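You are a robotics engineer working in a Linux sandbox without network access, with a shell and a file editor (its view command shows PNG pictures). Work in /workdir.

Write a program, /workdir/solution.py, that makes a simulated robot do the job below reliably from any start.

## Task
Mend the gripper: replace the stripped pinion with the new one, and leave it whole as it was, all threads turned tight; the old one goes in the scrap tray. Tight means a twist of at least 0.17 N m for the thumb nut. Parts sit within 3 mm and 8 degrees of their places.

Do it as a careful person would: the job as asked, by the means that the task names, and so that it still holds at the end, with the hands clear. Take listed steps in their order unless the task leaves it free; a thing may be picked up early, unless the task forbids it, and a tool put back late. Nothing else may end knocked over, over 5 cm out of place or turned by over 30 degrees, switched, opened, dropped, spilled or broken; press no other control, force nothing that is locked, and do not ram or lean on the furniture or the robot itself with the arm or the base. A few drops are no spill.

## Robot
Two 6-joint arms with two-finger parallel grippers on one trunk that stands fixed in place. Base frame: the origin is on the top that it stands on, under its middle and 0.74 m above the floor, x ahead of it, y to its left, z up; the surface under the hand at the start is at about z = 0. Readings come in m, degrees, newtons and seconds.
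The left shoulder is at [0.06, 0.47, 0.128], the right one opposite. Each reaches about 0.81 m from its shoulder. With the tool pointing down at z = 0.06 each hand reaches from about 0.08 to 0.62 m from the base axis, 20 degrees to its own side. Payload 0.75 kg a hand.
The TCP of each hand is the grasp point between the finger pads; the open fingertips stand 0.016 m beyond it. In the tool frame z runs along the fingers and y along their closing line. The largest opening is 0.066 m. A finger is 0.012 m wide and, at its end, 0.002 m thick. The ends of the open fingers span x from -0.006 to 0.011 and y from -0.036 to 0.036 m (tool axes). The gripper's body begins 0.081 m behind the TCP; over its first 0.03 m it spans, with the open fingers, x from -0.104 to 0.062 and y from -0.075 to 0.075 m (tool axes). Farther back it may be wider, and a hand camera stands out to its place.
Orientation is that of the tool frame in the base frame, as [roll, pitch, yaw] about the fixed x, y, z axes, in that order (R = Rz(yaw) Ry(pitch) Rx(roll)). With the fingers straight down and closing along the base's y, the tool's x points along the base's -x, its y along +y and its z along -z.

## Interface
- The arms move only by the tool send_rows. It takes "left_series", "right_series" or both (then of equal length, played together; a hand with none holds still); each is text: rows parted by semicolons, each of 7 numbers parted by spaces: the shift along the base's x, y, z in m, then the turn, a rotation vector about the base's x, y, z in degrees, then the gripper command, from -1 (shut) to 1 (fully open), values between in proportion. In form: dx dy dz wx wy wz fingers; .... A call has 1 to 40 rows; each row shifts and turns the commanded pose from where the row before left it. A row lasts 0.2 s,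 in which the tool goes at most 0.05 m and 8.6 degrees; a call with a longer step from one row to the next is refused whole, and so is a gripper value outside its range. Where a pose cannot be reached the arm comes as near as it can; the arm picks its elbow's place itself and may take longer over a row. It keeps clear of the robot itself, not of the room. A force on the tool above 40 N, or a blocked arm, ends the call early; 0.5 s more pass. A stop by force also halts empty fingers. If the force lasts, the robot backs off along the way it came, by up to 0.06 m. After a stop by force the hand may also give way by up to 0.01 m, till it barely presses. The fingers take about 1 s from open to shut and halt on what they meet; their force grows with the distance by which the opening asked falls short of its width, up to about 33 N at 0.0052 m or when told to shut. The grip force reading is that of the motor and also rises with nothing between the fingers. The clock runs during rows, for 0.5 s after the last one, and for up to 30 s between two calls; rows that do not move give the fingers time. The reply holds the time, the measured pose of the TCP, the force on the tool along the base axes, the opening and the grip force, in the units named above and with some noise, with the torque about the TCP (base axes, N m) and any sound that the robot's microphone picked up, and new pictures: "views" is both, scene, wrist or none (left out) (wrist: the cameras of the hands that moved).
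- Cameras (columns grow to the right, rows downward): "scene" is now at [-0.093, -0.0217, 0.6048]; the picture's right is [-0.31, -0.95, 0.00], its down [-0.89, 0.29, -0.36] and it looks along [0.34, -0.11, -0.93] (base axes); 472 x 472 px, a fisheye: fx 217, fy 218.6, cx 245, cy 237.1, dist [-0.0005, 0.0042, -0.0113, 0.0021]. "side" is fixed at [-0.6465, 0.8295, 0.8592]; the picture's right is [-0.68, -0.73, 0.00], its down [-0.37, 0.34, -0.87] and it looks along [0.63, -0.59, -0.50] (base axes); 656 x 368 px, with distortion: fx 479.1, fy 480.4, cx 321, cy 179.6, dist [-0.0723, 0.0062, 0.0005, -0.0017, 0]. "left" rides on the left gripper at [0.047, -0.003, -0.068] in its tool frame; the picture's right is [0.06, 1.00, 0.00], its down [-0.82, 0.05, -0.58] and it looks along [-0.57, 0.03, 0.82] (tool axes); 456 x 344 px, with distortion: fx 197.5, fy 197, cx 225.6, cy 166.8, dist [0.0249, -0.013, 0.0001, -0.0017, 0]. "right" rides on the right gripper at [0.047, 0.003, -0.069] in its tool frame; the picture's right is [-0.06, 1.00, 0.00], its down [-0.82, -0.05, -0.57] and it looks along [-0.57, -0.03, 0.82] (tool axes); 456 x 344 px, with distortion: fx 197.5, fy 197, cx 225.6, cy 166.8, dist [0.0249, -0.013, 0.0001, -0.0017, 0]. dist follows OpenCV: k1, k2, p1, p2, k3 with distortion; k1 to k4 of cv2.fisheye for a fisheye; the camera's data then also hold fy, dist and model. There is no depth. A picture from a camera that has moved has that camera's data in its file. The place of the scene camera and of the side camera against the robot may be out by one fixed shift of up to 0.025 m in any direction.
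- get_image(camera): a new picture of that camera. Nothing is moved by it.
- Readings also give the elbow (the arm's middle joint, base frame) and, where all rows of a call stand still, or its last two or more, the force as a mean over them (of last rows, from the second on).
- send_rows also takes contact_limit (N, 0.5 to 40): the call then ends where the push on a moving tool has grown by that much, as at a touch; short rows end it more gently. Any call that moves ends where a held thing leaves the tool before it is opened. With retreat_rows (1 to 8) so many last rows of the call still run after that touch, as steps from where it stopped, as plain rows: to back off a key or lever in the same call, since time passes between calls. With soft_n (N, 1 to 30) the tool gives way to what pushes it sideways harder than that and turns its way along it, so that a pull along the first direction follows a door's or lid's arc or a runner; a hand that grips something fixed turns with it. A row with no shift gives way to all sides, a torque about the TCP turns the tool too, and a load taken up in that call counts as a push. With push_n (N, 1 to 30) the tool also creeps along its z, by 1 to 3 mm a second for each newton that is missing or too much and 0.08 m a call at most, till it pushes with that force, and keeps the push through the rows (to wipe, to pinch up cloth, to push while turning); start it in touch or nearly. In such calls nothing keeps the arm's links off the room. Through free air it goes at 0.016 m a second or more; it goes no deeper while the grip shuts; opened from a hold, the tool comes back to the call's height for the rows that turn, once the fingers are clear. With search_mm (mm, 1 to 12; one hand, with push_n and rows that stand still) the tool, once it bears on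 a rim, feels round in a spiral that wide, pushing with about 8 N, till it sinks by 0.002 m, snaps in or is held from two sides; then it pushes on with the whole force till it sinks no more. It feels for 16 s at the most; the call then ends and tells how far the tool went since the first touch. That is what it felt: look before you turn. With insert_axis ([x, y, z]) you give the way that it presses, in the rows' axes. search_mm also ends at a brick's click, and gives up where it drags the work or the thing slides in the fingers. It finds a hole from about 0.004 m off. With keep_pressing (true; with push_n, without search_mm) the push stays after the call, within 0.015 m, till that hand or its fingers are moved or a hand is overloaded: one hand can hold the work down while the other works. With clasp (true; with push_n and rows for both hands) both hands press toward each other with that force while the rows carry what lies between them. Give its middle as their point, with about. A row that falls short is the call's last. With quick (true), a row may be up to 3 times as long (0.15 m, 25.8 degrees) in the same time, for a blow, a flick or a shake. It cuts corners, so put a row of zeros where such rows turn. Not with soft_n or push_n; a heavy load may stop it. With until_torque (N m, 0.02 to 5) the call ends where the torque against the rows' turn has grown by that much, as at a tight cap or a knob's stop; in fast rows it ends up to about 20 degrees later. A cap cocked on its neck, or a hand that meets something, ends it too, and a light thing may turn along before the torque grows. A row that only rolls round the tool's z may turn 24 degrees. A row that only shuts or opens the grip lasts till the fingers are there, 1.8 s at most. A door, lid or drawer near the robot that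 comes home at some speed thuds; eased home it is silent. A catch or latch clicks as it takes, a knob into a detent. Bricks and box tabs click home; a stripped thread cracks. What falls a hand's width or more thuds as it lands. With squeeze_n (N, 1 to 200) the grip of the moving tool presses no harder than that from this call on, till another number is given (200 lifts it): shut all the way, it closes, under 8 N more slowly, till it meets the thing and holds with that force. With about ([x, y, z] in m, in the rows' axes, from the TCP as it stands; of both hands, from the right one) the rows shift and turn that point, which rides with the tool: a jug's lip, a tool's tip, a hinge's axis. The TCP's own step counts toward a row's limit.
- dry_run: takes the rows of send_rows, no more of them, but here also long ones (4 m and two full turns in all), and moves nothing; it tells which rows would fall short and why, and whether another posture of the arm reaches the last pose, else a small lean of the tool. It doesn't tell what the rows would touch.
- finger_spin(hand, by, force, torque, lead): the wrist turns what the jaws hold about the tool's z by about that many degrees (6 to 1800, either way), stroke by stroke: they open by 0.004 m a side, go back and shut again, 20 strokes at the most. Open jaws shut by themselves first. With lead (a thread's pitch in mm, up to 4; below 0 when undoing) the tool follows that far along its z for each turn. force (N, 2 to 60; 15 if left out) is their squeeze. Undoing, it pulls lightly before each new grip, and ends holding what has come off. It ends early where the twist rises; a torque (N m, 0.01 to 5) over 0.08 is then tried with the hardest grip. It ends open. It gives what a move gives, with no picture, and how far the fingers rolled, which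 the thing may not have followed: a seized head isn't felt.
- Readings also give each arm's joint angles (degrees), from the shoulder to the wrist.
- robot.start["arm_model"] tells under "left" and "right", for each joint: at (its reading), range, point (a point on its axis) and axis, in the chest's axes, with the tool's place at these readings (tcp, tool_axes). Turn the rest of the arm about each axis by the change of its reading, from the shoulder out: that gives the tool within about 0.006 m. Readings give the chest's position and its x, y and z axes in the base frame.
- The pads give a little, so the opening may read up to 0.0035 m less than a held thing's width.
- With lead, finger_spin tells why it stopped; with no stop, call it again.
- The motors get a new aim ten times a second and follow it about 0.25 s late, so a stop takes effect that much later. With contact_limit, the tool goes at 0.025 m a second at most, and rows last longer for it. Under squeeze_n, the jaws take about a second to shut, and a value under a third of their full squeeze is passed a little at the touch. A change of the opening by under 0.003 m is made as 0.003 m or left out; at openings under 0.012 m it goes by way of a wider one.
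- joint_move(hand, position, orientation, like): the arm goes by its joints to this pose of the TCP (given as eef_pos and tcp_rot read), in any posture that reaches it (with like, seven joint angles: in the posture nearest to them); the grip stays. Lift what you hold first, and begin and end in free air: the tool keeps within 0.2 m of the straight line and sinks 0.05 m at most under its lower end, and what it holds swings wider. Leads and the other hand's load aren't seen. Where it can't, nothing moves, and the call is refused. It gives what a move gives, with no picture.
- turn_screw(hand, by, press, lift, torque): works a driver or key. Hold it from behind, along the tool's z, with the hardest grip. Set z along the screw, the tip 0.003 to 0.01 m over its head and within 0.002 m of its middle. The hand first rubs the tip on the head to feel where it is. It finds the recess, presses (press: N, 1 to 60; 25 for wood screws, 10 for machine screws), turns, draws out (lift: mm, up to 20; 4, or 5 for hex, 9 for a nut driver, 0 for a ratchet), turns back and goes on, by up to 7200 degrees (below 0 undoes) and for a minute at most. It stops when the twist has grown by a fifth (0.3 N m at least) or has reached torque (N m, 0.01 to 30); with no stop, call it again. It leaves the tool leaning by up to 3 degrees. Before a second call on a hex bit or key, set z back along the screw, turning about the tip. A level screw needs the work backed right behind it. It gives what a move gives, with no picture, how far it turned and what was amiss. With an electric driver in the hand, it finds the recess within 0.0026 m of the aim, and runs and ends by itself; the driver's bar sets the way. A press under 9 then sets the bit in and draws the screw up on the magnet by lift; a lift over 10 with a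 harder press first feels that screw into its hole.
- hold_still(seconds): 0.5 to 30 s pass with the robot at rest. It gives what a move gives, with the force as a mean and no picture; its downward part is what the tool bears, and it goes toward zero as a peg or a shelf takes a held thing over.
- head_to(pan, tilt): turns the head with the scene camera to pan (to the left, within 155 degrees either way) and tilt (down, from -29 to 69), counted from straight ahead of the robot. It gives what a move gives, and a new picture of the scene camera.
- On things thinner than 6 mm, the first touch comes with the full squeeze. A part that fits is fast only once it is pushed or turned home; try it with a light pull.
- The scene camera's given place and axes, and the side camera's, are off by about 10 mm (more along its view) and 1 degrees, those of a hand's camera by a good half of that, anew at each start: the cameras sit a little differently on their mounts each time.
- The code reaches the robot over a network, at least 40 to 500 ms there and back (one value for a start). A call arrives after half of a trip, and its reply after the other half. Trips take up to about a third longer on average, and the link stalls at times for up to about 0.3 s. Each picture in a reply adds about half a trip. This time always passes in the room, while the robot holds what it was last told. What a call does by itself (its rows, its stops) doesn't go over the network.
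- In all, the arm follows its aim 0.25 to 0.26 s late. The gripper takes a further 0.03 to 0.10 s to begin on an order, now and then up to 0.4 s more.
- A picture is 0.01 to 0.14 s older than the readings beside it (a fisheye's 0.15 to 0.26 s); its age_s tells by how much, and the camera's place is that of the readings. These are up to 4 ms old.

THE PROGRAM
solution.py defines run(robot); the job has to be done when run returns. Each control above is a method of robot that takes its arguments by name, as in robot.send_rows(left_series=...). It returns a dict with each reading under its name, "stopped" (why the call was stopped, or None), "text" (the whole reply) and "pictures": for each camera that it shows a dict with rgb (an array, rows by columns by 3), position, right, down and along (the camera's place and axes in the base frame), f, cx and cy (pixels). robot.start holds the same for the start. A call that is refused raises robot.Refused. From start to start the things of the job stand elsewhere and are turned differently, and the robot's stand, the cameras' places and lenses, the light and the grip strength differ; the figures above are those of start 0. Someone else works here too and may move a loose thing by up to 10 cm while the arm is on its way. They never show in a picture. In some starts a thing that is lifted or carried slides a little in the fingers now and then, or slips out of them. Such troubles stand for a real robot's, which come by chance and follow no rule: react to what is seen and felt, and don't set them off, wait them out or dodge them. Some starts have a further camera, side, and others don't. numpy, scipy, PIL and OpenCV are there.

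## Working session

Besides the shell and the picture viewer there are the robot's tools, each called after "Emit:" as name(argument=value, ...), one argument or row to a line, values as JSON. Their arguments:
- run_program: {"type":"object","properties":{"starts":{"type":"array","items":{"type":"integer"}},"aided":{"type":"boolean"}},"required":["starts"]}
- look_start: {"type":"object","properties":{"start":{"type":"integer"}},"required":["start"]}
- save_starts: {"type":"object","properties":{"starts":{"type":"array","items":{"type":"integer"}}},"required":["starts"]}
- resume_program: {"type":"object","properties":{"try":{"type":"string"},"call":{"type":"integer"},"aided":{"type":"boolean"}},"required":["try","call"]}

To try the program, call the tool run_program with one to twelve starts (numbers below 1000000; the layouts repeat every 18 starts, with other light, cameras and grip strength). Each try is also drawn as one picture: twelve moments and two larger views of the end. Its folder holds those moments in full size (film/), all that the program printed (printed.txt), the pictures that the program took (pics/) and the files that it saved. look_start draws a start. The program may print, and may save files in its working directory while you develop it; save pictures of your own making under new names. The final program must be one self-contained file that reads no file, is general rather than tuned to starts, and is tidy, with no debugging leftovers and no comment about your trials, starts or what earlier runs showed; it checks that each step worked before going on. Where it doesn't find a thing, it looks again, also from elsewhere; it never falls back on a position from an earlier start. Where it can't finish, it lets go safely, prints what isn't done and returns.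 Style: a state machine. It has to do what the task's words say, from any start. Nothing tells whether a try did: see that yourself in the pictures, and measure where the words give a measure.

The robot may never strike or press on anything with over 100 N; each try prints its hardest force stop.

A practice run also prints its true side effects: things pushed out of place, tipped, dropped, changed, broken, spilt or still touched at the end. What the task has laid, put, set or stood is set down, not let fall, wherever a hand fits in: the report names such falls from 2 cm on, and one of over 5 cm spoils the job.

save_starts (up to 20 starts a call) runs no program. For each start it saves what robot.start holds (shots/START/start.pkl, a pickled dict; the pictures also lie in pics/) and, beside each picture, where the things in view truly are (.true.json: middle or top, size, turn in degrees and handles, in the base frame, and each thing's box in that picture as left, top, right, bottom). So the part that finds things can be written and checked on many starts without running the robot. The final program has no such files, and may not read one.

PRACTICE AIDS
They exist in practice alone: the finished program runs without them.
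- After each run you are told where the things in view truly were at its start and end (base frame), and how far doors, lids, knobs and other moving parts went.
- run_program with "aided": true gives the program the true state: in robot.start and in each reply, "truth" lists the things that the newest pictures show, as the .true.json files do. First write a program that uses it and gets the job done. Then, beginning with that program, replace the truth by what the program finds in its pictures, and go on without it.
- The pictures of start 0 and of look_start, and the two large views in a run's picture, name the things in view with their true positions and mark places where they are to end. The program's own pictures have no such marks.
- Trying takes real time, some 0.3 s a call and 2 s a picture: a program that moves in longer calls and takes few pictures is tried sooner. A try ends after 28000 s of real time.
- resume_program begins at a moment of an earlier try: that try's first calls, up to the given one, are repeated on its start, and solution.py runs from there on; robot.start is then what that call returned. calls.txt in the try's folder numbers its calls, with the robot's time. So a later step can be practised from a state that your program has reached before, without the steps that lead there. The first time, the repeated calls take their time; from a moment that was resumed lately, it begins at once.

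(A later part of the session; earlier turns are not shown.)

```bash
cd /workdir; cat src/30_hand.py
```

```text
# ---------------------------------------------------------------- one arm

DOWN = rot(180 * Y)                                     # fingers down, closing along y, camera on the near side
JOINTS = [0, 1, 3, 4, 5, 6]                             # the third joint in the readings doesn't turn
PLAY = np.array([0.13, 0.15, 0.42, 0.2, 0.2, 0.2])      # degrees by which each joint trails its aim, for its friction
SAG = np.array([0, 0, -0.38, 0, 0, 0])                  # and for the weight that it bears
PLAY_PER_MM = np.array([0, 0.002, 0, 0, 0, 0])          # the shoulder's share of both grows with the arm's reach
SAG_PER_MM = np.array([0, -0.0028, 0, 0, 0, 0])
MOST_BIAS = np.array([0.4, 0.6, 0.5, 3.0, 3.0, 0.5])    # how much more may be learnt from the misses
RUN_UP = np.array([0.35, -0.8, -0.7, 0.9, 0.9, 0.8])    # back-off that frees every joint and lifts the tool
WRIST_BACK = 200.0                                      # from the TCP to the wrist
WRIST_REACH = 597.0                                     # from the shoulder to the wrist, elbow still bent
NEAREST = 170.0                                         # from the shoulder's upright axis to the TCP
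ROLL = 166.0                                            # how far the wrist may roll either way


class Trouble(Exception):
    """A step didn't work out."""


def between(a, b, share):
    return pose(a[:3, 3] + share * (b[:3, 3] - a[:3, 3]), rot(share * turn_of(b @ inv(a))) @ a[:3, :3])


def difference(a, b):
    """Shift and turn from pose a to pose b."""
    return np.r_[b[:3, 3] - a[:3, 3], turn_of(b @ inv(a))]


def shifted(matrix, shift):
    return pose(matrix[:3, 3] + shift, matrix[:3, :3])


class Hand:
    """An arm with its gripper and camera. Poses are true ones: the readings, corrected by what the camera saw."""

    def __init__(self, robot, side):
        self.robot, self.side = robot, side
        model, chest = robot.start["arm_model"][side], np.array(robot.start["chest position"])
        self.home = np.array(model["at"])[JOINTS]
        self.limits = np.array([*np.array(model["range"])[JOINTS[:5]], (-720, 720)])
        self.pivots = 1000 * (np.array(model["point"])[JOINTS] + chest)
        self.axes = unit(np.array(model["axis"])[JOINTS])
        self.home_pose = pose(1000 * (model["tcp"] + chest),
                              Rotation.from_matrix(np.array(model["tool_axes"]).T).as_matrix())
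        self.shoulder = self.pivots[1]
        self.roll_sense = np.sign(self.axes[5] @ self.home_pose[:3, 2])
        self.error = np.eye(4)      # shift and turn from the reading to the true pose
        self.lead = np.zeros(6)     # how far each joint's aim lies ahead of the joint, for its friction
        self.bias = np.zeros(6)     # and how much farther, as learnt from the last moves
        self.grip = 1.0
        self.take(robot.start)
        self.aim = self.reading     # the pose that the arm was last told
        self.mount = inv(self.reading) @ View(self.picture()).given

    def take(self, reply):
        self.reply = reply
        self.stopped = reply["stopped"]
        self.gap = 1000 * reply[self.side + "_finger_gap"]
        self.reading = pose(1000 * np.array(reply[self.side + "_eef_pos"]),
                            Rotation.from_euler("xyz", reply[self.side + "_tcp_rot"], degrees=True).as_matrix())
        self.joints = self.solve(self.reading, np.array(reply[self.side + "_joint angles"])[JOINTS])

    @property
    def tool(self):
        return pose(self.reading[:3, 3] + self.error[:3, 3], self.error[:3, :3] @ self.reading[:3, :3])

    @property
    def camera(self):
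        return self.tool @ self.mount

    def as_read(self, target):
        return pose(target[:3, 3] - self.error[:3, 3], self.error[:3, :3].T @ target[:3, :3])

    def correct(self, true_tool):
        change = difference(self.reading, true_tool)
        self.error = pose(change[:3], rot(change[3:]))

    def forward(self, joints):
        """The tool's pose at these joint angles, and its Jacobian."""
        chain, axes, pivots = np.eye(4), [], []
        for turn, axis, pivot in zip(rot(self.axes * (joints - self.home)[:, None]), self.axes, self.pivots):
            axes.append(chain[:3, :3] @ axis)
            pivots.append(apply(chain, pivot))
            chain = chain @ pose(pivot - turn @ pivot, turn)
        tool, axes = chain @ self.home_pose, np.array(axes)
        return tool, np.vstack([np.radians(np.cross(axes, tool[:3, 3] - pivots)).T, axes.T])

    def solve(self, target, joints):
        for _ in range(12):
            tool, jacobian = self.forward(joints)
            miss = difference(tool, target)
            if abs(miss).max() < 0.01:
                break
            step = np.linalg.solve(jacobian.T @ jacobian + 1e-4 * np.eye(6), jacobian.T @ miss)
            joints = np.clip(joints + step / max(1.0, abs(step).max() / 15), *self.limits.T)
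        return joints

    def stretch(self, target):
        """By how much the wrist would lie beyond the arm's reach."""
        return np.linalg.norm(apply(self.as_read(target), -WRIST_BACK * Z) - self.shoulder) - WRIST_REACH

    def leaned(self, target):
        """The pose, leaning back towards the shoulder as far as the reach demands."""
        axis = unit(np.cross(target[:3, 3] - self.shoulder, Z))
        for angle in range(0, 46, 2):
            leaning = pose(target[:3, 3], rot(angle * axis) @ target[:3, :3])
            if self.stretch(leaning) < 0:
                break
        return leaning

    def path_to(self, target, pace):
        """Joint angles along the straight way to the pose; the wrist rolls the way that its range allows."""
        begin = self.tool
        twist = np.degrees(np.arctan2(*(inv(begin) @ target)[1::-1, 0]))
        untwisted = target @ pose(axes=rot(-twist * Z))
        roll = self.solve(self.as_read(self.leaned(untwisted)), self.joints)[5] + self.roll_sense * twist
        twist -= self.roll_sense * 360 * np.round(roll / 360)
        change = difference(begin, untwisted)
        turn = np.hypot(np.linalg.norm(change[3:]), twist)
        count = 2 + int(max(np.linalg.norm(change[:3]) / pace, turn / max(6, pace / 4)))
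        path, joints = [], self.joints
        for share in np.arange(1, count + 1) / count:
            on_way = between(begin, untwisted, share) @ pose(axes=rot(share * twist * Z))
            joints = self.solve(self.as_read(self.leaned(on_way)), joints)
            path.append(joints)

    def reaches(self, target):
        if self.stretch(target) > 0 or np.linalg.norm((target[:3, 3] - self.shoulder)[:2]) < NEAREST:
            return False
        goal = self.path_to(target, 200)[-1]
        return abs(goal[5]) < ROLL and abs(difference(self.forward(goal)[0], self.as_read(target))).max() < 0.5

    def reach(self, joints):
        """How far out from the shoulder the TCP is."""
        return np.linalg.norm((self.forward(joints)[0][:3, 3] - self.shoulder)[:2])

    @property
    def slack(self):
        """How far the tool may lag behind in free air."""
        return max(4.0, self.reach(self.joints) / 65)

    def aim_for(self, joints):
        """The pose that the arm must be told in order to stand at these joint angles."""
        return self.forward(joints + SAG + SAG_PER_MM * self.reach(joints) + self.lead + self.bias)[0]

    def heed(self, reply, aim):
        self.take(reply)
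        self.aim = aim
        if self.stopped:
            self.aim, self.lead, self.bias = self.reading, np.zeros(6), np.zeros(6)
            raise Trouble(f"the {self.side} arm was stopped: {self.stopped}")

    def sync(self):
        """Tell the arm outright to stay where it is, so that no error in its aim builds up over the rows."""
        self.lead = np.zeros(6)
        aim = self.aim_for(self.joints)
        angles = Rotation.from_matrix(aim[:3, :3]).as_euler("xyz", degrees=True)
        with contextlib.suppress(self.robot.Refused):
            self.heed(self.robot.joint_move(hand=self.side, position=(aim[:3, 3] / 1000).tolist(),
                                            orientation=angles.tolist(),
                                            like=self.reply[self.side + "_joint angles"]), aim)

    def send(self, steps):
        """Rows of shifts (mm) and turns."""
        text = "; ".join(" ".join(f"{v:.6f}" for v in (*(step[:3] / 1000), *step[3:], self.grip)) for step in steps)
        aim = self.aim
        for step in steps:
            aim = pose(aim[:3, 3] + step[:3], rot(step[3:]) @ aim[:3, :3])
        self.heed(self.robot.send_rows(**{self.side + "_series": text}), aim)
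        if "out of reach" in self.reply["text"]:
            self.aim = self.reading
            self.sync()

    def follow(self, path, free=True, start=None):
        """Go through these joint angles with the aims leading by the joints' play.

        In free air the lead is let go at the end, lest the arm creep on, and half the miss is kept for the next move.
        """
        steps, joints, aim = [], self.joints if start is None else start, self.aim
        for index, then in enumerate([*path, path[-1], path[-1], path[-1]]):
            play = PLAY + PLAY_PER_MM * self.reach(then)
            self.lead = np.clip(self.lead + 10 * (then - joints), -play, play)
            if free and index == len(path) + 2:
                self.lead = 0.2 * self.lead
            joints, before, aim = then, aim, self.aim_for(then)
            step = difference(before, aim)
            count = 1 + int(max(np.linalg.norm(step[:3]) / 48, np.linalg.norm(step[3:]) / 8.4))
            steps += [step / count] * count
        for batch in np.array_split(steps, 1 + (len(steps) - 1) // 40):
            self.send(batch)
        if free:
            self.bias = np.clip(self.bias + 0.5 * (path[-1] - self.joints), -MOST_BIAS, MOST_BIAS)

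    def move(self, target, pace=22.0):
        """Go straight to the pose through free air, by pace mm a row."""
        legs = 1 + int(np.linalg.norm(difference(self.tool, target)[:3]) / 130)
        for leg in np.array_split(self.path_to(target, pace), legs):
            self.follow(leg)

    def feel(self, rise, step=3.0, force=15.0):
        """Raise or lower the tool by small steps till something holds it back; tells whether it went all the way."""
        begin, joints, count = self.tool, self.joints, int(np.ceil(abs(rise) / step))
        for share in np.arange(1, count + 1) / count:
            before, joints = joints, self.solve(self.as_read(shifted(begin, share * rise * Z)), joints)
            self.follow([(before + joints) / 2, joints], free=False, start=before)
            lag = np.sign(rise) * (begin[2, 3] + share * rise - self.tool[2, 3])
            against = -np.sign(rise) * self.reply[self.side + "_wrist_force"][2]
            if lag > self.slack + max(step - 3, 0) or against > force + 5 * (lag < 2):
                return False
        return True

    def pull(self, rise):
        """Draw the tool up; tells whether it came."""
        return self.feel(rise, 6.0, 21.0)

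    def ease(self):
        """Stop pressing and twisting."""
        self.lead = np.zeros(6)
        self.follow([self.joints], free=False)

    def settle(self, target, within=0.7, point=TIP * Z, tries=8):
        """Bring a point of the tool exactly to its place, by short run-ups from the same side."""
        for attempt in range(tries):
            miss = apply(target, point) - apply(self.tool, point)
            errors = np.hypot(*miss[:2]) / within, abs(miss[2]) / max(2 * within, 1.6)
            if max(*errors, np.linalg.norm(turn_of(target @ inv(self.tool))) / 1.2) < 1 + 0.1 * attempt:
                return
            goal = self.solve(self.as_read(target), self.joints)
            sway = self.forward(goal)[1][:3]
            back = RUN_UP * (1, 1, 1, -np.sign(sway[:, 0] @ sway[:, 3]), 1, 1)
            self.follow([goal + share * back for share in (1, 1, 0.8, 0.6, 0.4, 0.2, 0)])

    def roll(self, angle, pace=15.0):
        """Turn the wrist alone, anticlockwise as seen from above, and keep whatever else the arm was told."""
        before = self.lead[5]
        self.lead[5] = -np.sign(angle) * self.roll_sense * PLAY[5]
        turn = (self.roll_sense * (self.lead[5] - before) - angle) * self.aim[:3, 2]
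        count = 1 + int(abs(angle) / pace)
        self.send([np.r_[0, 0, 0, turn / count]] * count + [np.zeros(6)] * 4)

    def twist(self):
        """The torque against a clockwise roll, with the wrist's own friction."""
        return -np.array(self.reply[self.side + "_wrist_torque"]) @ self.reading[:3, 2]

    def open_to(self, gap):
        self.grip = float(np.clip(gap / 33 - 1, -1, 1))
        self.send([np.zeros(6)] * 3)

    def shut(self):
        self.grip = -1.0
        self.send([np.zeros(6)] * 4)

    def picture(self):
        return self.robot.get_image(camera=self.side)["pictures"][self.side]

    def look(self):
        return View(self.picture())

    def screens(self):
        return [(fingers_bulk(self.gap), inv(self.mount), 1.0)]

    def find_mount(self, view):
        """Learn from a picture of the open fingers where the camera sits; tells whether they were seen."""
        fingers = fingers_shape(self.gap)
        keep = np.flatnonzero(view.inside(view.project(fingers.contour(inv(self.mount))[0]), 10))[::2]

        def contrast(shift):
            _, pixels, normals = outline(view, fingers, inv(shifted(self.mount, shift)), keep)
            step = np.linalg.norm(view.colours(pixels + 1.8 * normals) - view.colours(pixels - 1.8 * normals), axis=1)
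            return np.mean(np.minimum(step, 50) * view.inside(pixels))

        best = max(((x, y, z) for x in np.arange(-12, 15, 1.5) for y in np.arange(-12, 13, 1.5)
                    for z in np.arange(-14, 15, 2.0)), key=contrast)
        fit = fit_shape(view, fingers, inv(self.mount), np.eye(4), (0.4, 0.4, 0.4, 6, 6, 6),
                        start=inv(shifted(self.mount, best)))
        if fit.support > 0.75:
            self.mount = inv(fit.pose)
        return fit.support > 0.75
```

```bash
cd /workdir; cat src/40_bench.py src/50_eyes.py
```

```text
# ---------------------------------------------------------------- what stands where

DARK, WHITE, BLUE = (-0.33, -0.33, -0.33), (0.4, 0.35, 0.25), (-1, 0, 1)
RED, YELLOW = (1, -1, 0), (0.6, 0.4, -1)
TRAY_SIZE, TRAY_FLOOR = (130.0, 100.0), 4.0
FAR, WIDE = 440.0, 410.0        # how far ahead and to either side the hands work
LEAN = 40.0                     # how far a hand may lean next to the table
YAWS = np.arange(-180, 180, 10)


@dataclass(eq=False)
class Part:
    """A part of the gripper: how it looks, how it is held, how it goes on its pin, and where it is."""

    name: str
    shape: Shape
    size: tuple
    tint: tuple                 # the way in which its colour stands out
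    tone: tuple                 # the logarithm of its colour, less that of the table
    proof: float                # the evidence that a picture must give for it
    rests: tuple                # the tilts at which it can lie on the table
    seat: np.ndarray
    pin_top: float
    neck: float                 # its width where it is taken from above,
    tips: float                 # and the height of the fingertips then
    waist: float                # height of its widest band, by which it is taken when it has tipped over
    ahead: float = 2.0          # where it lies along the tool's x
    spins: int = 24             # in how many evenly spaced directions it may go on
    where: str = "seat"         # or "loose", "hand", "tray", "lost"
    rise: float = 0.0           # how far above its seat it sits on the pin
    pose: np.ndarray = None     # where it was last seen loose
    hold: np.ndarray = None     # its pose in the tool's frame
    width: float = 0.0          # across the faces that the fingers take

    @property
    def round(self):
        return self.size[0] == self.size[1]

    @property
    def middle(self):
        return apply(self.pose, self.size[2] / 2 * Z)

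    @property
    def opening(self):
        return self.width + 14

    @property
    def on_pin(self):
        return shifted(self.seat, self.rise * Z)

    def off_colour(self, tone):
        """How far a tone is from its own, more in hue than in brightness; within 1 they agree."""
        off = tone - self.tone
        return np.linalg.norm([*np.diff(off), off.mean() / 3.3]) / (0.18 + 0.22 * np.linalg.norm(np.diff(self.tone)))

    def lowest(self, where):
        return apply(where, self.shape.rows[:, :3])[:, 2].min()

    def resting(self, place, axes):
        """Its pose when it is turned so, with its middle over the place and its lowest point at that height."""
        where = pose(place, axes) @ pose(-self.size[2] / 2 * Z)
        return shifted(where, (place[2] - self.lowest(where)) * Z)

    def likelihood(self, where, ground):
        """How likely it is to lie so, from 0 to 1."""
        askew = min(abs(tilt(where) - np.array(self.rests))) / (40 if ground else 22)
        return 1 / (1 + askew ** 2 + ((self.lowest(where) - ground) / 18) ** 2)

    def grip(self, yaw, lean=0.0):
        """The tool's pose on the part, in the part's frame."""
        height = self.waist if abs(lean) > LEAN else self.tips + 4 + 6 * abs(np.sin(np.radians(lean)))
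        return pose(height * Z, rot(yaw * Z) @ rot(lean * Y) @ DOWN) @ pose((-self.ahead, 0, 4 - TIP))

    def grips(self, where, leans):
        """Tool poses that take it as it lies, with the fingertips clear of the ground, and what speaks against each."""
        yaws = YAWS + np.degrees(np.arctan2(where[2, 1], where[2, 0])) if self.round else (0, 180)
        ground, tips = self.lowest(where) + 0.9, np.vstack(finger_corners(self.opening)[::2])
        for yaw, lean in itertools.product(yaws, leans):
            tool = where @ self.grip(yaw, lean)
            raised = max(ground - apply(tool, tips)[:, 2].min(), 0)
            if tilt(tool, -Z) < LEAN + 5 and raised < 6:
                roll = np.degrees(np.arcsin(abs(tool[2, 1])))
                yield shifted(tool, raised * Z), 12 * bool(lean) + 0.4 * abs(lean) + 0.2 * roll + 0.8 * raised


def tilt(matrix, axis=Z):
    """By how many degrees the pose's z leans from the axis."""
    return np.degrees(np.arccos(np.clip(matrix[:3, 2] @ axis, -1, 1)))


def heading(matrix):
    return np.degrees(np.arctan2(matrix[1, 0], matrix[0, 0]))


def block(where, x0, x1, y0, y1, z0, z1):
    low, high = np.array([(x0, y0, z0), (x1, y1, z1)], float)
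    return inv(where @ pose((low + high) / 2)), (high - low) / 2


def box_distance(points, half):
    """The least distance of the points from a box about the origin; below zero inside it."""
    beyond = abs(points) - half
    return (np.linalg.norm(np.maximum(beyond, 0), axis=1) + np.minimum(beyond.max(axis=1), 0)).min()


class Bench:
    """The table and the things on it."""

    def __init__(self):
        nut, pinion = nut_shape(), pinion_shape()
        self.nuts = [Part(name, nut, (25, 25, 20), DARK, (-1.05, -1.05, -1.03), 50, (0, 57, 90, 180), pose((x, 0, PLATE_TOP)),
                          STUD_TOP, neck=25, tips=6, waist=14.7, ahead=0.7)
                     for name, x in (("far thumb nut", STUD_X), ("near thumb nut", -STUD_X))]
        self.plate = Part("bridge plate", plate_shape(), (98, 39.8, 8), BLUE, (-1.2, -0.52, -0.02), 90, (0,), pose(106 * Z),
                          STUD_TOP, neck=39.8, tips=1, waist=4, ahead=3.0, spins=1)
        self.bush = Part("bush", bush_shape(), (20, 20, 11.4), YELLOW, (-0.55, -0.74, -1.61), 30, (0, 90), pose(94 * Z),
                         SHAFT_TOP, neck=20, tips=1.5, waist=5.7)
        self.old, self.new = (Part(name, pinion, (32, 32, 20), tint, tone, proof, (0, 121, 180), pose(DECK * Z),
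                                   SHAFT_TOP, neck=17.9, tips=10, waist=4, spins=TEETH)
                              for name, tint, tone, proof in (("stripped pinion", YELLOW, (-0.56, -0.78, -1.09), 30),
                                                             ("new pinion", WHITE, (0.14, 0.11, 0.07), 60)))
        self.new.where = "lost"
        self.parts = [*self.nuts, self.plate, self.bush, self.old, self.new]
        self.bare_fixture = fixture_shape()
        self.fixture = self.leaflet = self.tray = None

    def assembly(self, without=None):
        """The fixture with the parts that are on it."""
        shape = Shape().add(self.bare_fixture)
        for part in self.parts:
            if part.where == "seat" and part is not without:
                shape.add(part.shape, part.on_pin)
        return shape

    def place_of(self, part):
        return self.fixture @ part.on_pin if part.where == "seat" else part.pose

    @staticmethod
    def beneath(part, other):
        """Whether the part is one that the other rests on when both are in their seats."""
        return other is not None and part.where == "seat" and part.seat[2, 3] < other.seat[2, 3] \
            and other.where in ("seat", "hand")

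    def blocks(self, without=None):
        """Boxes round all that the hand must keep off."""
        blocks = [block(pose(axes=rot(-13 * Y)), -24, 24, -24, 24, 0, 700), block(np.eye(4), -48, 48, -48, 48, 0, 45),
                  block(self.fixture, -46, 46, -85, 85, 0, DECK), block(self.fixture, -64, 64, -74, 74, 0, 8)]
        for side in (1, -1):
            half = self.fixture @ pose(axes=rot((90 - 90 * side) * Z))
            blocks += [block(half, *box) for box in ((-16, 16, 54, 81, DECK, 90), (-10, 10, 57, 81, 90, 122),
                                                     (-10, 10, 57, 75, 122, JAW_TOP), (29, 43, -6, 6, DECK, 106),
                                                     (33, 39, -3, 3, 106, STUD_TOP))]
            if without is not None and without.where == "loose":
                blocks.append(block(half, -24, -13, -28, 80, DECK, 81))
            blocks.append(block(pose((60, 470 * side, 0)), -200, 105, -105, 105, 0, 130))
            if self.tray is not None:
                half = self.tray @ pose(axes=rot((90 - 90 * side) * Z))
                blocks += [block(half, 59, 68, -53, 53, 0, 33), block(half, -68, 68, 44, 53, 0, 33)]
        if self.leaflet is not None:
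            blocks.append(block(self.leaflet @ pose(axes=rot(LEAFLET_LEAN * Y)), -8, 200, -222, 222, 0, 315))
        for part in self.parts:
            if part is not without and part.where in ("seat", "loose", "tray") and not self.beneath(part, without):
                x, y = np.array(part.size[:2]) / 2 * (0.85 if part.round else 1)
                where = self.place_of(part)
                blocks.append(block(where, -x, x, -y, y, 0, part.size[2]))
        return blocks

    def crowding(self, tools, gap, without=None):
        """For each pose of the tool, a cost that grows as the hand nears things; infinite where it can't be."""
        blocks, costs = self.blocks(without), np.zeros(len(tools))
        for points, wanted in ((skin(finger_corners(gap), 4.0), 10.0), (BODY, 24.0)):
            middle = points.mean(axis=0)
            extent = np.linalg.norm(points - middle, axis=1).max()
            for index, tool in enumerate(tools):
                gaps = [apply(tool, points)[:, 2].min() if points is BODY else wanted]
                for inward, half in blocks:
                    if box_distance(apply(inward @ tool, [middle]), half) < extent + wanted:
                        gaps.append(box_distance(apply(inward @ tool, points), half))
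                gaps = np.array(gaps)
                costs[index] += np.inf if gaps.min() < -2.5 else 30 * np.sum(np.maximum(1 - gaps / wanted, 0) ** 2)
        return costs


# ---------------------------------------------------------------- seeing

class Eyes:
    """Keeps the bench's picture of things, and the hands' poses, in line with what the cameras show."""

    def __init__(self, robot, bench):
        self.robot, self.bench = robot, bench
        self.scene = None                   # the newest picture of the head's camera
        self.scene_shift = np.zeros(3)      # by how much that camera's given place is out

    def overview(self, pan=0):
        self.scene = View(self.robot.head_to(pan=pan, tilt=69)["pictures"]["scene"])

    def look_round(self, find):
        """Take overviews in several directions till the finder sees its thing; tells whether it did."""
        for pan in (0, 25, -25):
            self.overview(pan)
            if find():
                return True
        return False

    def scene_chart(self, height=0.0):
        camera = shifted(self.scene.given, self.scene_shift)
        return Chart(self.scene, camera, height, self.bench_screens(camera, 6))

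    def bench_screens(self, camera, margin):
        """The fixture and the leaflet, as far as they are known: no loose part is looked for in their place."""
        known = (self.bench.assembly(), self.bench.fixture, margin), (leaflet_shape(), self.bench.leaflet, 20)
        return [(shape, inv(camera) @ where, grown) for shape, where, grown in known if where is not None]

    def find_fixture(self):
        """Find the fixture in the overview by its blue plate; tells whether it was seen."""
        shape, seen_from, fits = self.bench.assembly(), inv(self.scene.given), []
        for _, place, direction, _ in self.scene_chart(PLATE_TOP).blobs(BLUE, 60, 4):
            guess = seen_from @ pose((*place, 0), rot(((direction + 90) % 180 - 90) * Z))
            fits.append(fit_shape(self.scene, shape, guess, seen_from @ pose((*place, 90)), (1, 1, 6, 20, 20, 20),
                                  reaches=(4, 3, 2, 1.5)))
        best = max(fits, key=lambda fit: fit.support, default=None)
        if best is None or best.support < 0.38:
            return False
        found = self.scene.given @ best.pose
        middle = apply(found, 90 * Z)
        self.bench.fixture = pose((*middle[:2], 0), rot(heading(found) * Z))
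        self.scene_shift = (90 - middle[2]) * Z
        return True

    def find_tray(self, hand=None, view=None):
        """Find the scrap tray by its colour, in the overview or in a hand's picture; tells whether it was seen."""
        chart = self.hand_chart(hand, view, 24) if hand else self.scene_chart(20)
        share, where = chart.rectangle(RED, TRAY_SIZE)
        if share > 0.35:
            self.bench.tray = where
        return share > 0.35

    def find_leaflet(self):
        """Find the leaflet in the overview by its white margin; tells whether it was seen."""
        view, camera = self.scene, shifted(self.scene.given, self.scene_shift)
        places = np.mgrid[180:520:10, -260:261:10, :1].reshape(3, -1).T
        rim, guesses = leaflet_shape(step=30).rows, []
        inward = unit(np.cross(rim[:, 3:6], rot(LEAFLET_LEAN * Y) @ X))
        for yaw in range(-30, 31, 4):
            lines = [(rim[:, :3] + inset * inward) @ rot(-yaw * Z) + places[:, None] for inset in (6, -14)]
            pixels = [view.project(apply(inv(camera), line.reshape(-1, 3))).reshape(len(places), -1, 2) for line in lines]
            inner, outer = (np.log(view.colours(spots).mean(axis=2) + 8) for spots in pixels)
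            contrast = (np.clip(inner - outer, -0.2, 0.2) * (outer > np.log(45))).mean(axis=1)
            guesses.append((contrast.max(), inv(camera) @ pose(places[contrast.argmax()], rot(yaw * Z))))
        guesses.sort(key=lambda pair: -pair[0])
        best = max((fit_shape(view, leaflet_shape(), guess, guess, (1, 1, 4, 15, 15, 6), self.bench_screens(camera, 3),
                              (6, 4, 3, 2, 1.5)) for _, guess in guesses[:3]), key=lambda fit: fit.support)
        if best.support > 0.6:
            ray, facing = camera[:3, :3] @ best.pose[:3, 3], rot(heading(camera @ best.pose) * Z)
            self.bench.leaflet = pose(camera[:3, 3] - ray * camera[2, 3] / ray[2], facing)
        return best.support > 0.6

    @staticmethod
    def bare_table(chart):
        """Leave out of the chart the tray's red and what lies beyond the hands' ground."""
        chart.tone[cv2.dilate(np.uint8(chart.tone @ RED > 0.55), disc(7)) > 0] = 0
        chart.seen &= (CELLS[..., 0] > -30) & (CELLS[..., 0] < FAR) & (abs(CELLS[..., 1]) < WIDE)
        return chart

    def hints(self, part):
        """Places in the overview that look like the part."""
        chart = self.bare_table(self.scene_chart(part.size[2] / 2))
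        return [place for strength, place, _, tone in chart.blobs(part.tint, part.size[1] + 14, 8)
                if strength > 0.06 and part.off_colour(tone) < 2.2 and not self.taken(place, part)][:5]

    def taken(self, place, part):
        return any(other is not part and other.where in ("loose", "tray")
                   and np.linalg.norm(other.middle[:2] - place) < 14 for other in self.bench.parts)

    def hand_screens(self, hand):
        held = [(part.shape, inv(hand.mount) @ part.hold, 2.0) for part in self.bench.parts if part.where == "hand"]
        return hand.screens() + held

    def hand_chart(self, hand, view, height):
        return Chart(view, hand.camera, height, self.hand_screens(hand) + self.bench_screens(hand.camera, 2.5))

    def track(self, hand, view, far_off=False):
        """Correct the hand's pose by how its camera sees the fixture; tells whether it was seen."""
        shape, screens = self.bench.assembly(), self.hand_screens(hand)
        guess, best = inv(hand.camera) @ self.bench.fixture, Fit()
        shape.solids += [planes @ inv(part.seat) for part in self.bench.parts if part.where == "lost"
                         for planes in part.shape.solids]       # a lost part may be in its seat after all

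        def tried(near, start, reaches):
            fit = fit_shape(view, shape, near, inv(hand.mount), [3] * 3 + [12] * 3, screens, reaches, start)
            error = difference(hand.reading, self.bench.fixture @ inv(fit.pose) @ inv(hand.mount))
            return fit if fit.support > best.support and fit.count > 280 and np.linalg.norm(error[3:]) < 11 else best

        trials = [((0, 0, 0), 8), ((0, 0, 0), 24)]
        if far_off:
            trials += [(shift, 24) for radius in (30, 55) for shift in circle(0, 0, 0, radius, radius // 5)]
        for shift, reach in trials:
            moved = guess @ pose(shift)
            best = tried(moved, slide_shape(view, shape, moved, screens, reach), (8, 6, 4, 3, 2, 1.5)[2 * (reach == 8):])
            for _ in range(3 * (0.3 < best.support < 0.7)):     # the racks' teeth also match a pitch or two further on
                before = best
                for side in (-1, 1):
                    best = tried(moved, before.pose @ pose(side * RACK_PITCH * Y), (4, 3, 2, 1.5))
                if best.support < before.support + 0.02:
                    break
            if best.support > 0.52:
                break
        if best.support > 0.38:
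            hand.correct(self.bench.fixture @ inv(best.pose) @ inv(hand.mount))
        return best.support > 0.38

    def anchor(self, hand):
        """Let the hand's own readings say where the fixture stands, rather than the head's camera."""
        shift = -hand.error[:3, 3] * (1, 1, 0)
        hand.error = shifted(hand.error, shift)
        self.bench.fixture = shifted(self.bench.fixture, shift)
        self.scene_shift = self.scene_shift + shift

    @staticmethod
    def match(hand, view, part, guess, sigma, screens, slide=0, reaches=(5, 3, 2, 1.5, 1.5)):
        """Fit a part near its guessed pose; gives the fit and the pose that it means."""
        seen_from = inv(hand.camera)
        frame = seen_from @ pose(apply(guess, part.size[2] / 2 * Z))
        start = slide_shape(view, part.shape, seen_from @ guess, screens, slide) if slide else None
        fit = fit_shape(view, part.shape, seen_from @ guess, frame, sigma, screens, reaches, start)
        return fit, hand.camera @ fit.pose

    @staticmethod
    def evidence(view, part, fit, screens, grey):
        """A fit's score, weighed by how well the part's colour fills its outline and ends there."""
        inner, band = silhouette(view, part.shape, fit.pose, screens)
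        if fit.score < 0 or min(len(inner), len(band)) < 30:
            return 0.0
        tone, around = np.median(inner, axis=0), np.median(band, axis=0)
        if min(part.off_colour(tone - grey), part.off_colour(tone - around)) > 1:
            return 0.0
        inner, band = (np.linalg.norm(tones, axis=1) + 0.6 * tones @ unit(np.array(part.tint))
                       for tones in (inner - around, band - around))
        return fit.score * max(2 * np.mean(inner[:, None] > band) - 1, 0)

    def see_again(self, hand, view, part, slide=12, strictness=0.0):
        """Look for a loose part close to where it was; tells whether it is there."""
        screens = self.hand_screens(hand) + self.bench_screens(hand.camera, 1.5)
        fit, found = self.match(hand, view, part, part.pose, (3, 3, 8, 12, 12, 4), screens, slide)
        evidence = self.evidence(view, part, fit, screens, self.hand_chart(hand, view, 0).grey) / part.proof
        seen = evidence > 0.6 or (fit.support > 0.42 and evidence >= strictness)
        if seen:
            part.pose = found
        return seen

    def spot(self, hand, view, part, strictness, near=None):
        """Look for a part, however it lies, anywhere in the picture or near a place; tells whether it is there."""
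        screens = self.hand_screens(hand) + self.bench_screens(hand.camera, 1.5)
        grey, best = self.hand_chart(hand, view, 0).grey, (0, None)
        angles = {*part.rests, 28, *[152] * (180 in part.rests)}
        for (place, direction), angle in itertools.product(self.patches(hand, view, part, near), angles):
            guesses = self.ways_to_lie(part, place, direction, angle)
            fit, found = self.best_match(hand, view, part, guesses, place[2], screens)
            evidence = self.evidence(view, part, fit, screens, grey)
            merit = evidence * part.likelihood(found, place[2])
            if evidence > strictness * part.proof and merit > best[0]:
                best = merit, found
        if best[1] is not None:
            part.pose = best[1]
        return best[1] is not None

    def best_match(self, hand, view, part, guesses, ground, screens):
        """Take the guess that fits best, and turn it a little every way for as long as it fits better."""
        def merit(match):
            return match[0].score * part.likelihood(match[1], ground) ** 0.5

        sigma, middle = (8, 8, 10, 12, 12, 3), pose(part.size[2] / 2 * Z)
        slide = min(round(9 * view.focal[0] / np.linalg.norm(guesses[0][:3, 3] - hand.camera[:3, 3])), 14)
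        best = max((self.match(hand, view, part, guess, sigma, screens, slide, (4, 2)) for guess in guesses), key=merit)
        nudges = [0 * Z, *circle(0, 0, 0, 14, 4), *[9 * Z, -9 * Z] * (part.spins == TEETH)]
        for _ in range(4 * (best[0].support > 0.2)):
            before = best
            guesses = [best[1] @ middle @ pose(axes=rot(nudge)) @ inv(middle) for nudge in nudges]
            best = max((self.match(hand, view, part, guess, sigma, screens, 0, (3, 2, 1.5)) for guess in guesses),
                       key=merit)
            if merit(best) < merit(before) + 0.05 * part.proof:
                break
        return best

    def patches(self, hand, view, part, near):
        """Patches of the part's colour, on the table or on the fixture: the point of the ground and the direction."""
        on_fixture = abs((CELLS - self.bench.fixture[:2, 3]) @ self.bench.fixture[:2, :2])
        middle, radius = (hand.camera[:2, 3], 260) if near is None else (near[:2], 25)
        for ground, extent in ((0, (np.inf, np.inf)), (DECK + 2, (48, 86)), (PLATE_TOP, (52, 34))):
            if ground > hand.camera[2, 3] - 70 or (near is not None and abs(near[2] - ground) > 45):
                continue
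            chart = self.bare_table(self.hand_chart(hand, view, ground + part.size[2] / 2))
            chart.seen &= (on_fixture < extent).all(axis=2)
            yield from [((*place, ground), direction)
                        for _, place, direction, tone in chart.blobs(part.tint, part.size[1] + 14, 12)
                        if np.linalg.norm(place - middle) < radius and part.off_colour(tone) < 1.5
                        and not self.taken(place, part)][:4]
            if near is not None:
                yield (*middle, ground), heading(part.pose)

    @staticmethod
    def ways_to_lie(part, place, direction, angle):
        if not part.round and part.pose is not None:
            direction += 180 * round((heading(part.pose) - direction) / 180)
        leans = circle(0, 0, 0, angle, 1 + round(11 * np.sin(np.radians(angle))))
        spins = (0, 9, -9) if part.spins == TEETH and len(leans) < 8 else (0,)
        return [part.resting(place, rot(lean) @ rot((direction + spin) * Z)) for lean in leans for spin in spins]

    def see_on_pin(self, hand, view, part, anywhere=False):
        """Measure how high a part sits on its pin; tells whether it is there."""
        screens = self.hand_screens(hand) + [(self.bench.assembly(part), inv(hand.camera) @ self.bench.fixture, -0.3)]
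        rises = np.arange(0, part.pin_top - part.seat[2, 3], 2.5) if anywhere else part.rise + np.array((0, -2.5, 2.5))
        fits = [self.match(hand, view, part, shifted(self.bench.fixture @ part.seat, rise * Z),
                           (1, 1, 3, 0.3, 0.3, 3), screens) for rise in rises]
        fit, found = max(fits, key=lambda pair: pair[0].support)
        if fit.support > 0.4:
            part.rise = found[2, 3] - part.seat[2, 3]
        return fit.support > 0.4

    def see_hold(self, hand, view, part):
        """Measure how a part lies between the fingers; tells whether it was seen there."""
        seen_from, screens = inv(hand.mount), hand.screens()
        frame = seen_from @ pose(apply(part.hold, part.size[2] / 2 * Z))
        guess, spin = seen_from @ part.hold, 6 if part.round else 1
        fits = [fit_shape(view, part.shape, guess, frame, (0.7, 3, spin, 2.5, 0.5, 2.5), screens, (3, 2, 1.5, 1.5))]
        if fits[0].support < 0.6:
            fits.append(fit_shape(view, part.shape, guess, frame, (1, 10, spin, 6, 0.7, 6), screens,
                                  start=slide_shape(view, part.shape, guess, screens, 16)))
        best = max(fits, key=lambda fit: fit.support)
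        if best.support > 0.4:
            part.hold = hand.mount @ best.pose
        return best.support > 0.4
```

```bash
cd /workdir; sed -n 1,290p src/60_job.py
```

```text
# ---------------------------------------------------------------- the job

TRANSIT = 205.0         # height of the TCP at which hand and load pass over the fixture
TIGHT = 0.17            # N m that a nut must resist, with something to spare
THREAD = 6.4            # height over its seat at which a nut meets the thread
PATIENCE = 8            # setbacks that one step may have
TO_BE = {"loose": "taken off", "tray": "put in the scrap tray", "seat": "fitted"}


def at_height(matrix, height):
    return shifted(matrix, (height - matrix[2, 3]) * Z)


def distance(a, b):
    """Between two poses, along the table."""
    return np.linalg.norm(a[:2, 3] - b[:2, 3])


class Job:
    """The state machine. Each state is a method that does one step and returns the next state."""

    def __init__(self, robot):
        self.robot, self.bench = robot, Bench()
        self.eyes = Eyes(robot, self.bench)
        self.hands = [Hand(robot, side) for side in ("right", "left")]
        self.hand = None        # the hand at work; the other one keeps out of its way
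        bench = self.bench
        self.plan = [*[(part, "loose") for part in (*bench.nuts, bench.plate, bench.bush)], (bench.old, "tray"),
                     *[(part, "seat") for part in (bench.new, bench.bush, bench.plate, *bench.nuts)]]
        self.setbacks = 0       # troubles in the present step
        self.surveyed = False
        self.chance = np.random.default_rng(0)
        self.friction = 0.1     # N m that the wrist reads while a nut runs freely

    @property
    def part(self):
        return self.plan[0][0]

    @property
    def goal(self):
        return self.plan[0][1]

    def run(self):
        state = self.survey
        while state:
            try:
                state = state()
            except (Trouble, self.robot.Refused) as trouble:
                print(f"{state.__name__}: {trouble}")
                self.setbacks += 1
                if state in (self.give_up, self.finish):
                    state = None
                else:
                    state = self.recover if self.setbacks <= PATIENCE else self.give_up
        for part, goal in self.plan:
            print(f"Not done: the {part.name} is still to be {TO_BE[goal]}.")

    # ------------------------------------------------------------ moving about

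    def rest(self, hand):
        if hand.tool[2, 3] < TRANSIT - 10:
            hand.move(at_height(hand.tool, TRANSIT), 15)
        hand.move(pose((250, np.sign(hand.shoulder[1]) * 430, 280), DOWN), 28)

    def travel(self, hand, goal):
        """Up, across and down, once the other hand has made way."""
        if self.hand not in (None, hand):
            self.rest(self.hand)
        self.hand = hand
        hand.sync()
        if distance(hand.tool, goal) > 20 or np.linalg.norm(difference(hand.tool, goal)[3:]) > 12:
            if hand.tool[2, 3] < TRANSIT - 10:
                hand.move(at_height(hand.tool, TRANSIT), 15)
            hand.move(at_height(goal, max(TRANSIT, goal[2, 3])), 24)
        if abs(hand.tool[2, 3] - goal[2, 3]) > 10 or distance(hand.tool, goal) > 3:
            hand.move(goal, 15)

    def nearest_hand(self, place):
        return min(self.hands, key=lambda hand: np.linalg.norm(hand.shoulder[:2] - place[:2]) - 70 * (hand is self.hand))

    def look(self):
        """A picture by the working hand, whose pose is put right by it if the fixture is near."""
        view = self.hand.look()
        if distance(self.hand.tool, self.bench.fixture) < 170:
            self.eyes.track(self.hand, view)
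        return view

    def look_at_fixture(self):
        view = self.hand.look()
        if not self.eyes.track(self.hand, view, far_off=True):
            self.hand.error = np.eye(4)
            raise Trouble("the fixture isn't seen")
        return view

    def whims(self, count):
        """Small random costs, so that what has failed is next tried a little differently."""
        return 2 * self.setbacks * self.chance.random(count)

    def best(self, hand, tools, costs, gap, part):
        """The index of the cheapest pose that the hand can take, and its cost; None if there is none."""
        costs = costs + self.bench.crowding(tools, gap, part) + self.whims(len(tools))
        costs += [abs(heading(tool @ pose(axes=DOWN))) / 30 + 0.1 * tilt(tool, -Z) for tool in tools]
        for index in np.argsort(costs):
            if np.isfinite(costs[index]) and hand.reaches(tools[index]):
                return index, costs[index]
        return None, np.inf

    # ------------------------------------------------------------ states: getting to know the bench

    def survey(self):
        self.bench.fixture = self.bench.leaflet = None
        for hand in self.hands:
            hand.sync()
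            self.rest(hand)
            hand.open_to(66)
            if not hand.find_mount(hand.look()):
                raise Trouble(f"the {hand.side} fingers aren't seen")
        if not self.eyes.look_round(self.eyes.find_fixture):
            raise Trouble("the fixture isn't seen")
        return self.register

    def register(self):
        right, left = self.hands
        vantage = pose((-25, 0, TRANSIT + 5), DOWN)
        self.travel(right, self.bench.fixture @ vantage)
        self.look_at_fixture()
        self.eyes.anchor(right)
        for find, name in ((self.eyes.find_leaflet, "leaflet"), (self.eyes.find_tray, "scrap tray")):
            if not find():
                self.rest(self.hand)
                if not self.eyes.look_round(find):
                    print(f"The {name} isn't seen so far.")
        self.travel(left, self.bench.fixture @ shifted(vantage, 30 * Y))
        self.eyes.track(left, left.look(), far_off=True)
        self.search(self.bench.new)
        self.surveyed, self.setbacks = True, 0
        return self.choose

    def search(self, part):
        """Find a loose part: where it last was, where the overview hints, on and behind the fixture, then all over."""
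        for place in self.places_to_look(part):
            view = self.look_down(place, TRANSIT - 25)
            if view is None:
                continue
            if part.where == "loose" and self.eyes.see_again(self.hand, view, part, 24, 0.6):
                return
            part.where = "lost"
            if self.eyes.spot(self.hand, view, part, max(0.6 - 0.15 * self.setbacks, 0.3)):
                view = self.look_down(part.middle[:2], part.middle[2] + 55)
                if view is not None and self.eyes.spot(self.hand, view, part, max(1 - 0.1 * self.setbacks, 0.7), part.middle):
                    part.where = "loose"
                    return
        raise Trouble(f"the {part.name} isn't found")

    def look_down(self, place, height):
        """A picture from over the place, from that height or as near as there is room; None if there is none."""
        hand = self.nearest_hand(place)
        heights = np.arange(height, max(height, TRANSIT) + 1, 20)
        vantages = [pose((*place, z), rot(yaw * Z) @ DOWN) @ pose(-5 * X) for z in heights for yaw in (0, 45, -45)]
        costs = self.bench.crowding(vantages, 66) + np.arange(len(vantages)) + self.whims(len(vantages))
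        if costs.min() > 40 or hand.stretch(vantages[0]) > 120:
            return None
        self.travel(hand, at_height(vantages[costs.argmin()], TRANSIT - 25))
        hand.open_to(66)
        self.travel(hand, vantages[costs.argmin()])
        return self.look()

    def places_to_look(self, part):
        last = None if part.pose is None else part.middle[:2]
        if last is not None:
            yield last
            self.eyes.overview()
        fixture = self.bench.fixture[:2, 3]
        hints = self.eyes.hints(part)
        yield from hints[:2]
        yield from fixture + np.array([(110, 40), (0, -45), (0, 45)])
        yield from hints[2:]
        grid = [np.array((x, y), float) for x in (70, 180, 290, 400) for y in range(-320, 321, 160)]
        yield from sorted(grid, key=lambda place: np.linalg.norm(place - (fixture if last is None else last)))

    # ------------------------------------------------------------ states: taking a part

    def choose(self):
        if not self.plan:
            return self.finish
        if self.setbacks > PATIENCE:
            return self.give_up
        return self.take_off if self.part.where == "seat" else self.pick_up

    def step_done(self):
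        self.plan.pop(0)
        self.setbacks = 0
        return self.choose

    def choose_grip(self, part, hands):
        """The hand, and its pose in the part's frame: as straight along the part's axis as there is room for."""
        where, best = self.bench.place_of(part), (np.inf, None, None)
        part.width = part.size[1] if tilt(where) > 2 * LEAN else part.neck
        for leans in ([0], YAWS)[:1 + (part.where == "loose")]:
            grips = list(part.grips(where, leans))
            for hand in hands if grips else ():
                tools, costs = zip(*grips)
                strain = [max(hand.stretch(tool) + 60, 0) / 6 + 3 * (hand is not self.hand) for tool in tools]
                index, cost = self.best(hand, tools, np.add(costs, strain), part.opening, part)
                if cost < best[0]:
                    best = cost, hand, inv(where) @ tools[index]
            if best[0] < 25:
                break
        _, hand, grip = best
        if hand is None:
            raise Trouble(f"no hand can get at the {part.name}")
        part.width = part.size[1] if tilt(grip, -Z) > LEAN + 1 else part.neck
        return hand, grip

    def take_off(self):
        """Grip a part that is on the fixture."""
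        part = self.part
        hand, grip = self.choose_grip(part, self.hands[:1])
        goal = self.bench.place_of(part) @ grip
        self.travel(hand, at_height(goal, max(goal[2, 3] + 35, 170)))
        hand.open_to(part.opening)
        self.look_at_fixture()
        for above in (18, 0):
            hand.move(shifted(goal, above * Z), 6)
            self.look_at_fixture()
        if part in self.bench.nuts:
            return self.screw if self.goal == "seat" else self.unscrew
        hand.settle(goal)
        self.shut_on(part)
        return self.lift

    def shut_on(self, part):
        """Shut the fingers, which centre the part between them, and check that they hold it."""
        hand, where = self.hand, self.bench.place_of(part)
        hand.shut()
        if not -3.8 < hand.gap - part.width < 1.5:
            raise Trouble(f"the fingers are {hand.gap:.0f} mm apart on the {part.name}")
        hold = inv(hand.tool) @ where
        up = unit(hold[:3, 2] * (1, 0, 1))
        along = unit(np.cross(Y, up)) * np.sign(hold[:3, 0] @ np.cross(Y, up)) if not part.round else hold[:3, 0]
        across = unit(np.cross(up, along))
        part.hold = pose(hold[:3, 3] * (1, 0, 1), np.c_[np.cross(across, up), across, up])

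    def regrip_nut(self, nut, yaw):
        """Let go of a nut on its stud, swing the hand round to that heading, and take it anew."""
        hand = self.hand
        hand.ease()
        hand.open_to(nut.width + 9)
        hand.sync()
        hand.roll(yaw - self.stroke_heading())
        if not self.eyes.see_on_pin(hand, self.look_at_fixture(), nut):
            raise Trouble(f"the {nut.name} isn't on its stud")
        hand.settle(self.bench.place_of(nut) @ nut.grip(yaw - heading(self.bench.fixture)), 0.9)
        self.shut_on(nut)

    def stroke_middle(self):
        """The heading of the hand half way through a stroke: as straight as the wrist's range lets it be."""
        reach = self.hand.tool[:2, 3] - self.hand.shoulder[:2]
        azimuth = np.degrees(np.arctan2(reach[1], reach[0]))
        return np.clip(0, azimuth - 68, azimuth + 68)

    def stroke_heading(self):
        middle = self.stroke_middle()
        return middle + (heading(self.hand.tool @ pose(axes=DOWN)) - middle + 180) % 360 - 180

    def unscrew(self):
        hand, nut = self.hand, self.part
        for stroke in range(26):
            self.regrip_nut(nut, self.stroke_middle() - 90)
            hand.roll(180)
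            if nut.rise > THREAD - 2.5 or stroke > 11:
                height = hand.tool[2, 3]
                if hand.feel(4, 4) and hand.tool[2, 3] > height + 1 and hand.feel(8, 4):
                    return self.lift
        raise Trouble(f"the {nut.name} doesn't come off")

    def pick_up(self):
        """Grip a loose part, looking at it anew at each stage of the way down."""
        part = self.part
        self.search(part)
        hand, grip = self.choose_grip(part, self.hands[:1] if self.goal == "tray" else self.hands)
        self.travel(hand, shifted(part.pose @ grip, 90 * Z))
        for rise, back in ((90, 0), (25, 20), (0, 18), (0, 0)):
            if rise < 90:
                hand.open_to(part.opening)
                hand.move(shifted(part.pose @ grip @ pose(-back * Z), rise * Z), 8 if rise else 5)
            was, seen_so = part.pose, inv(hand.camera) @ part.pose
            view = self.look()
```

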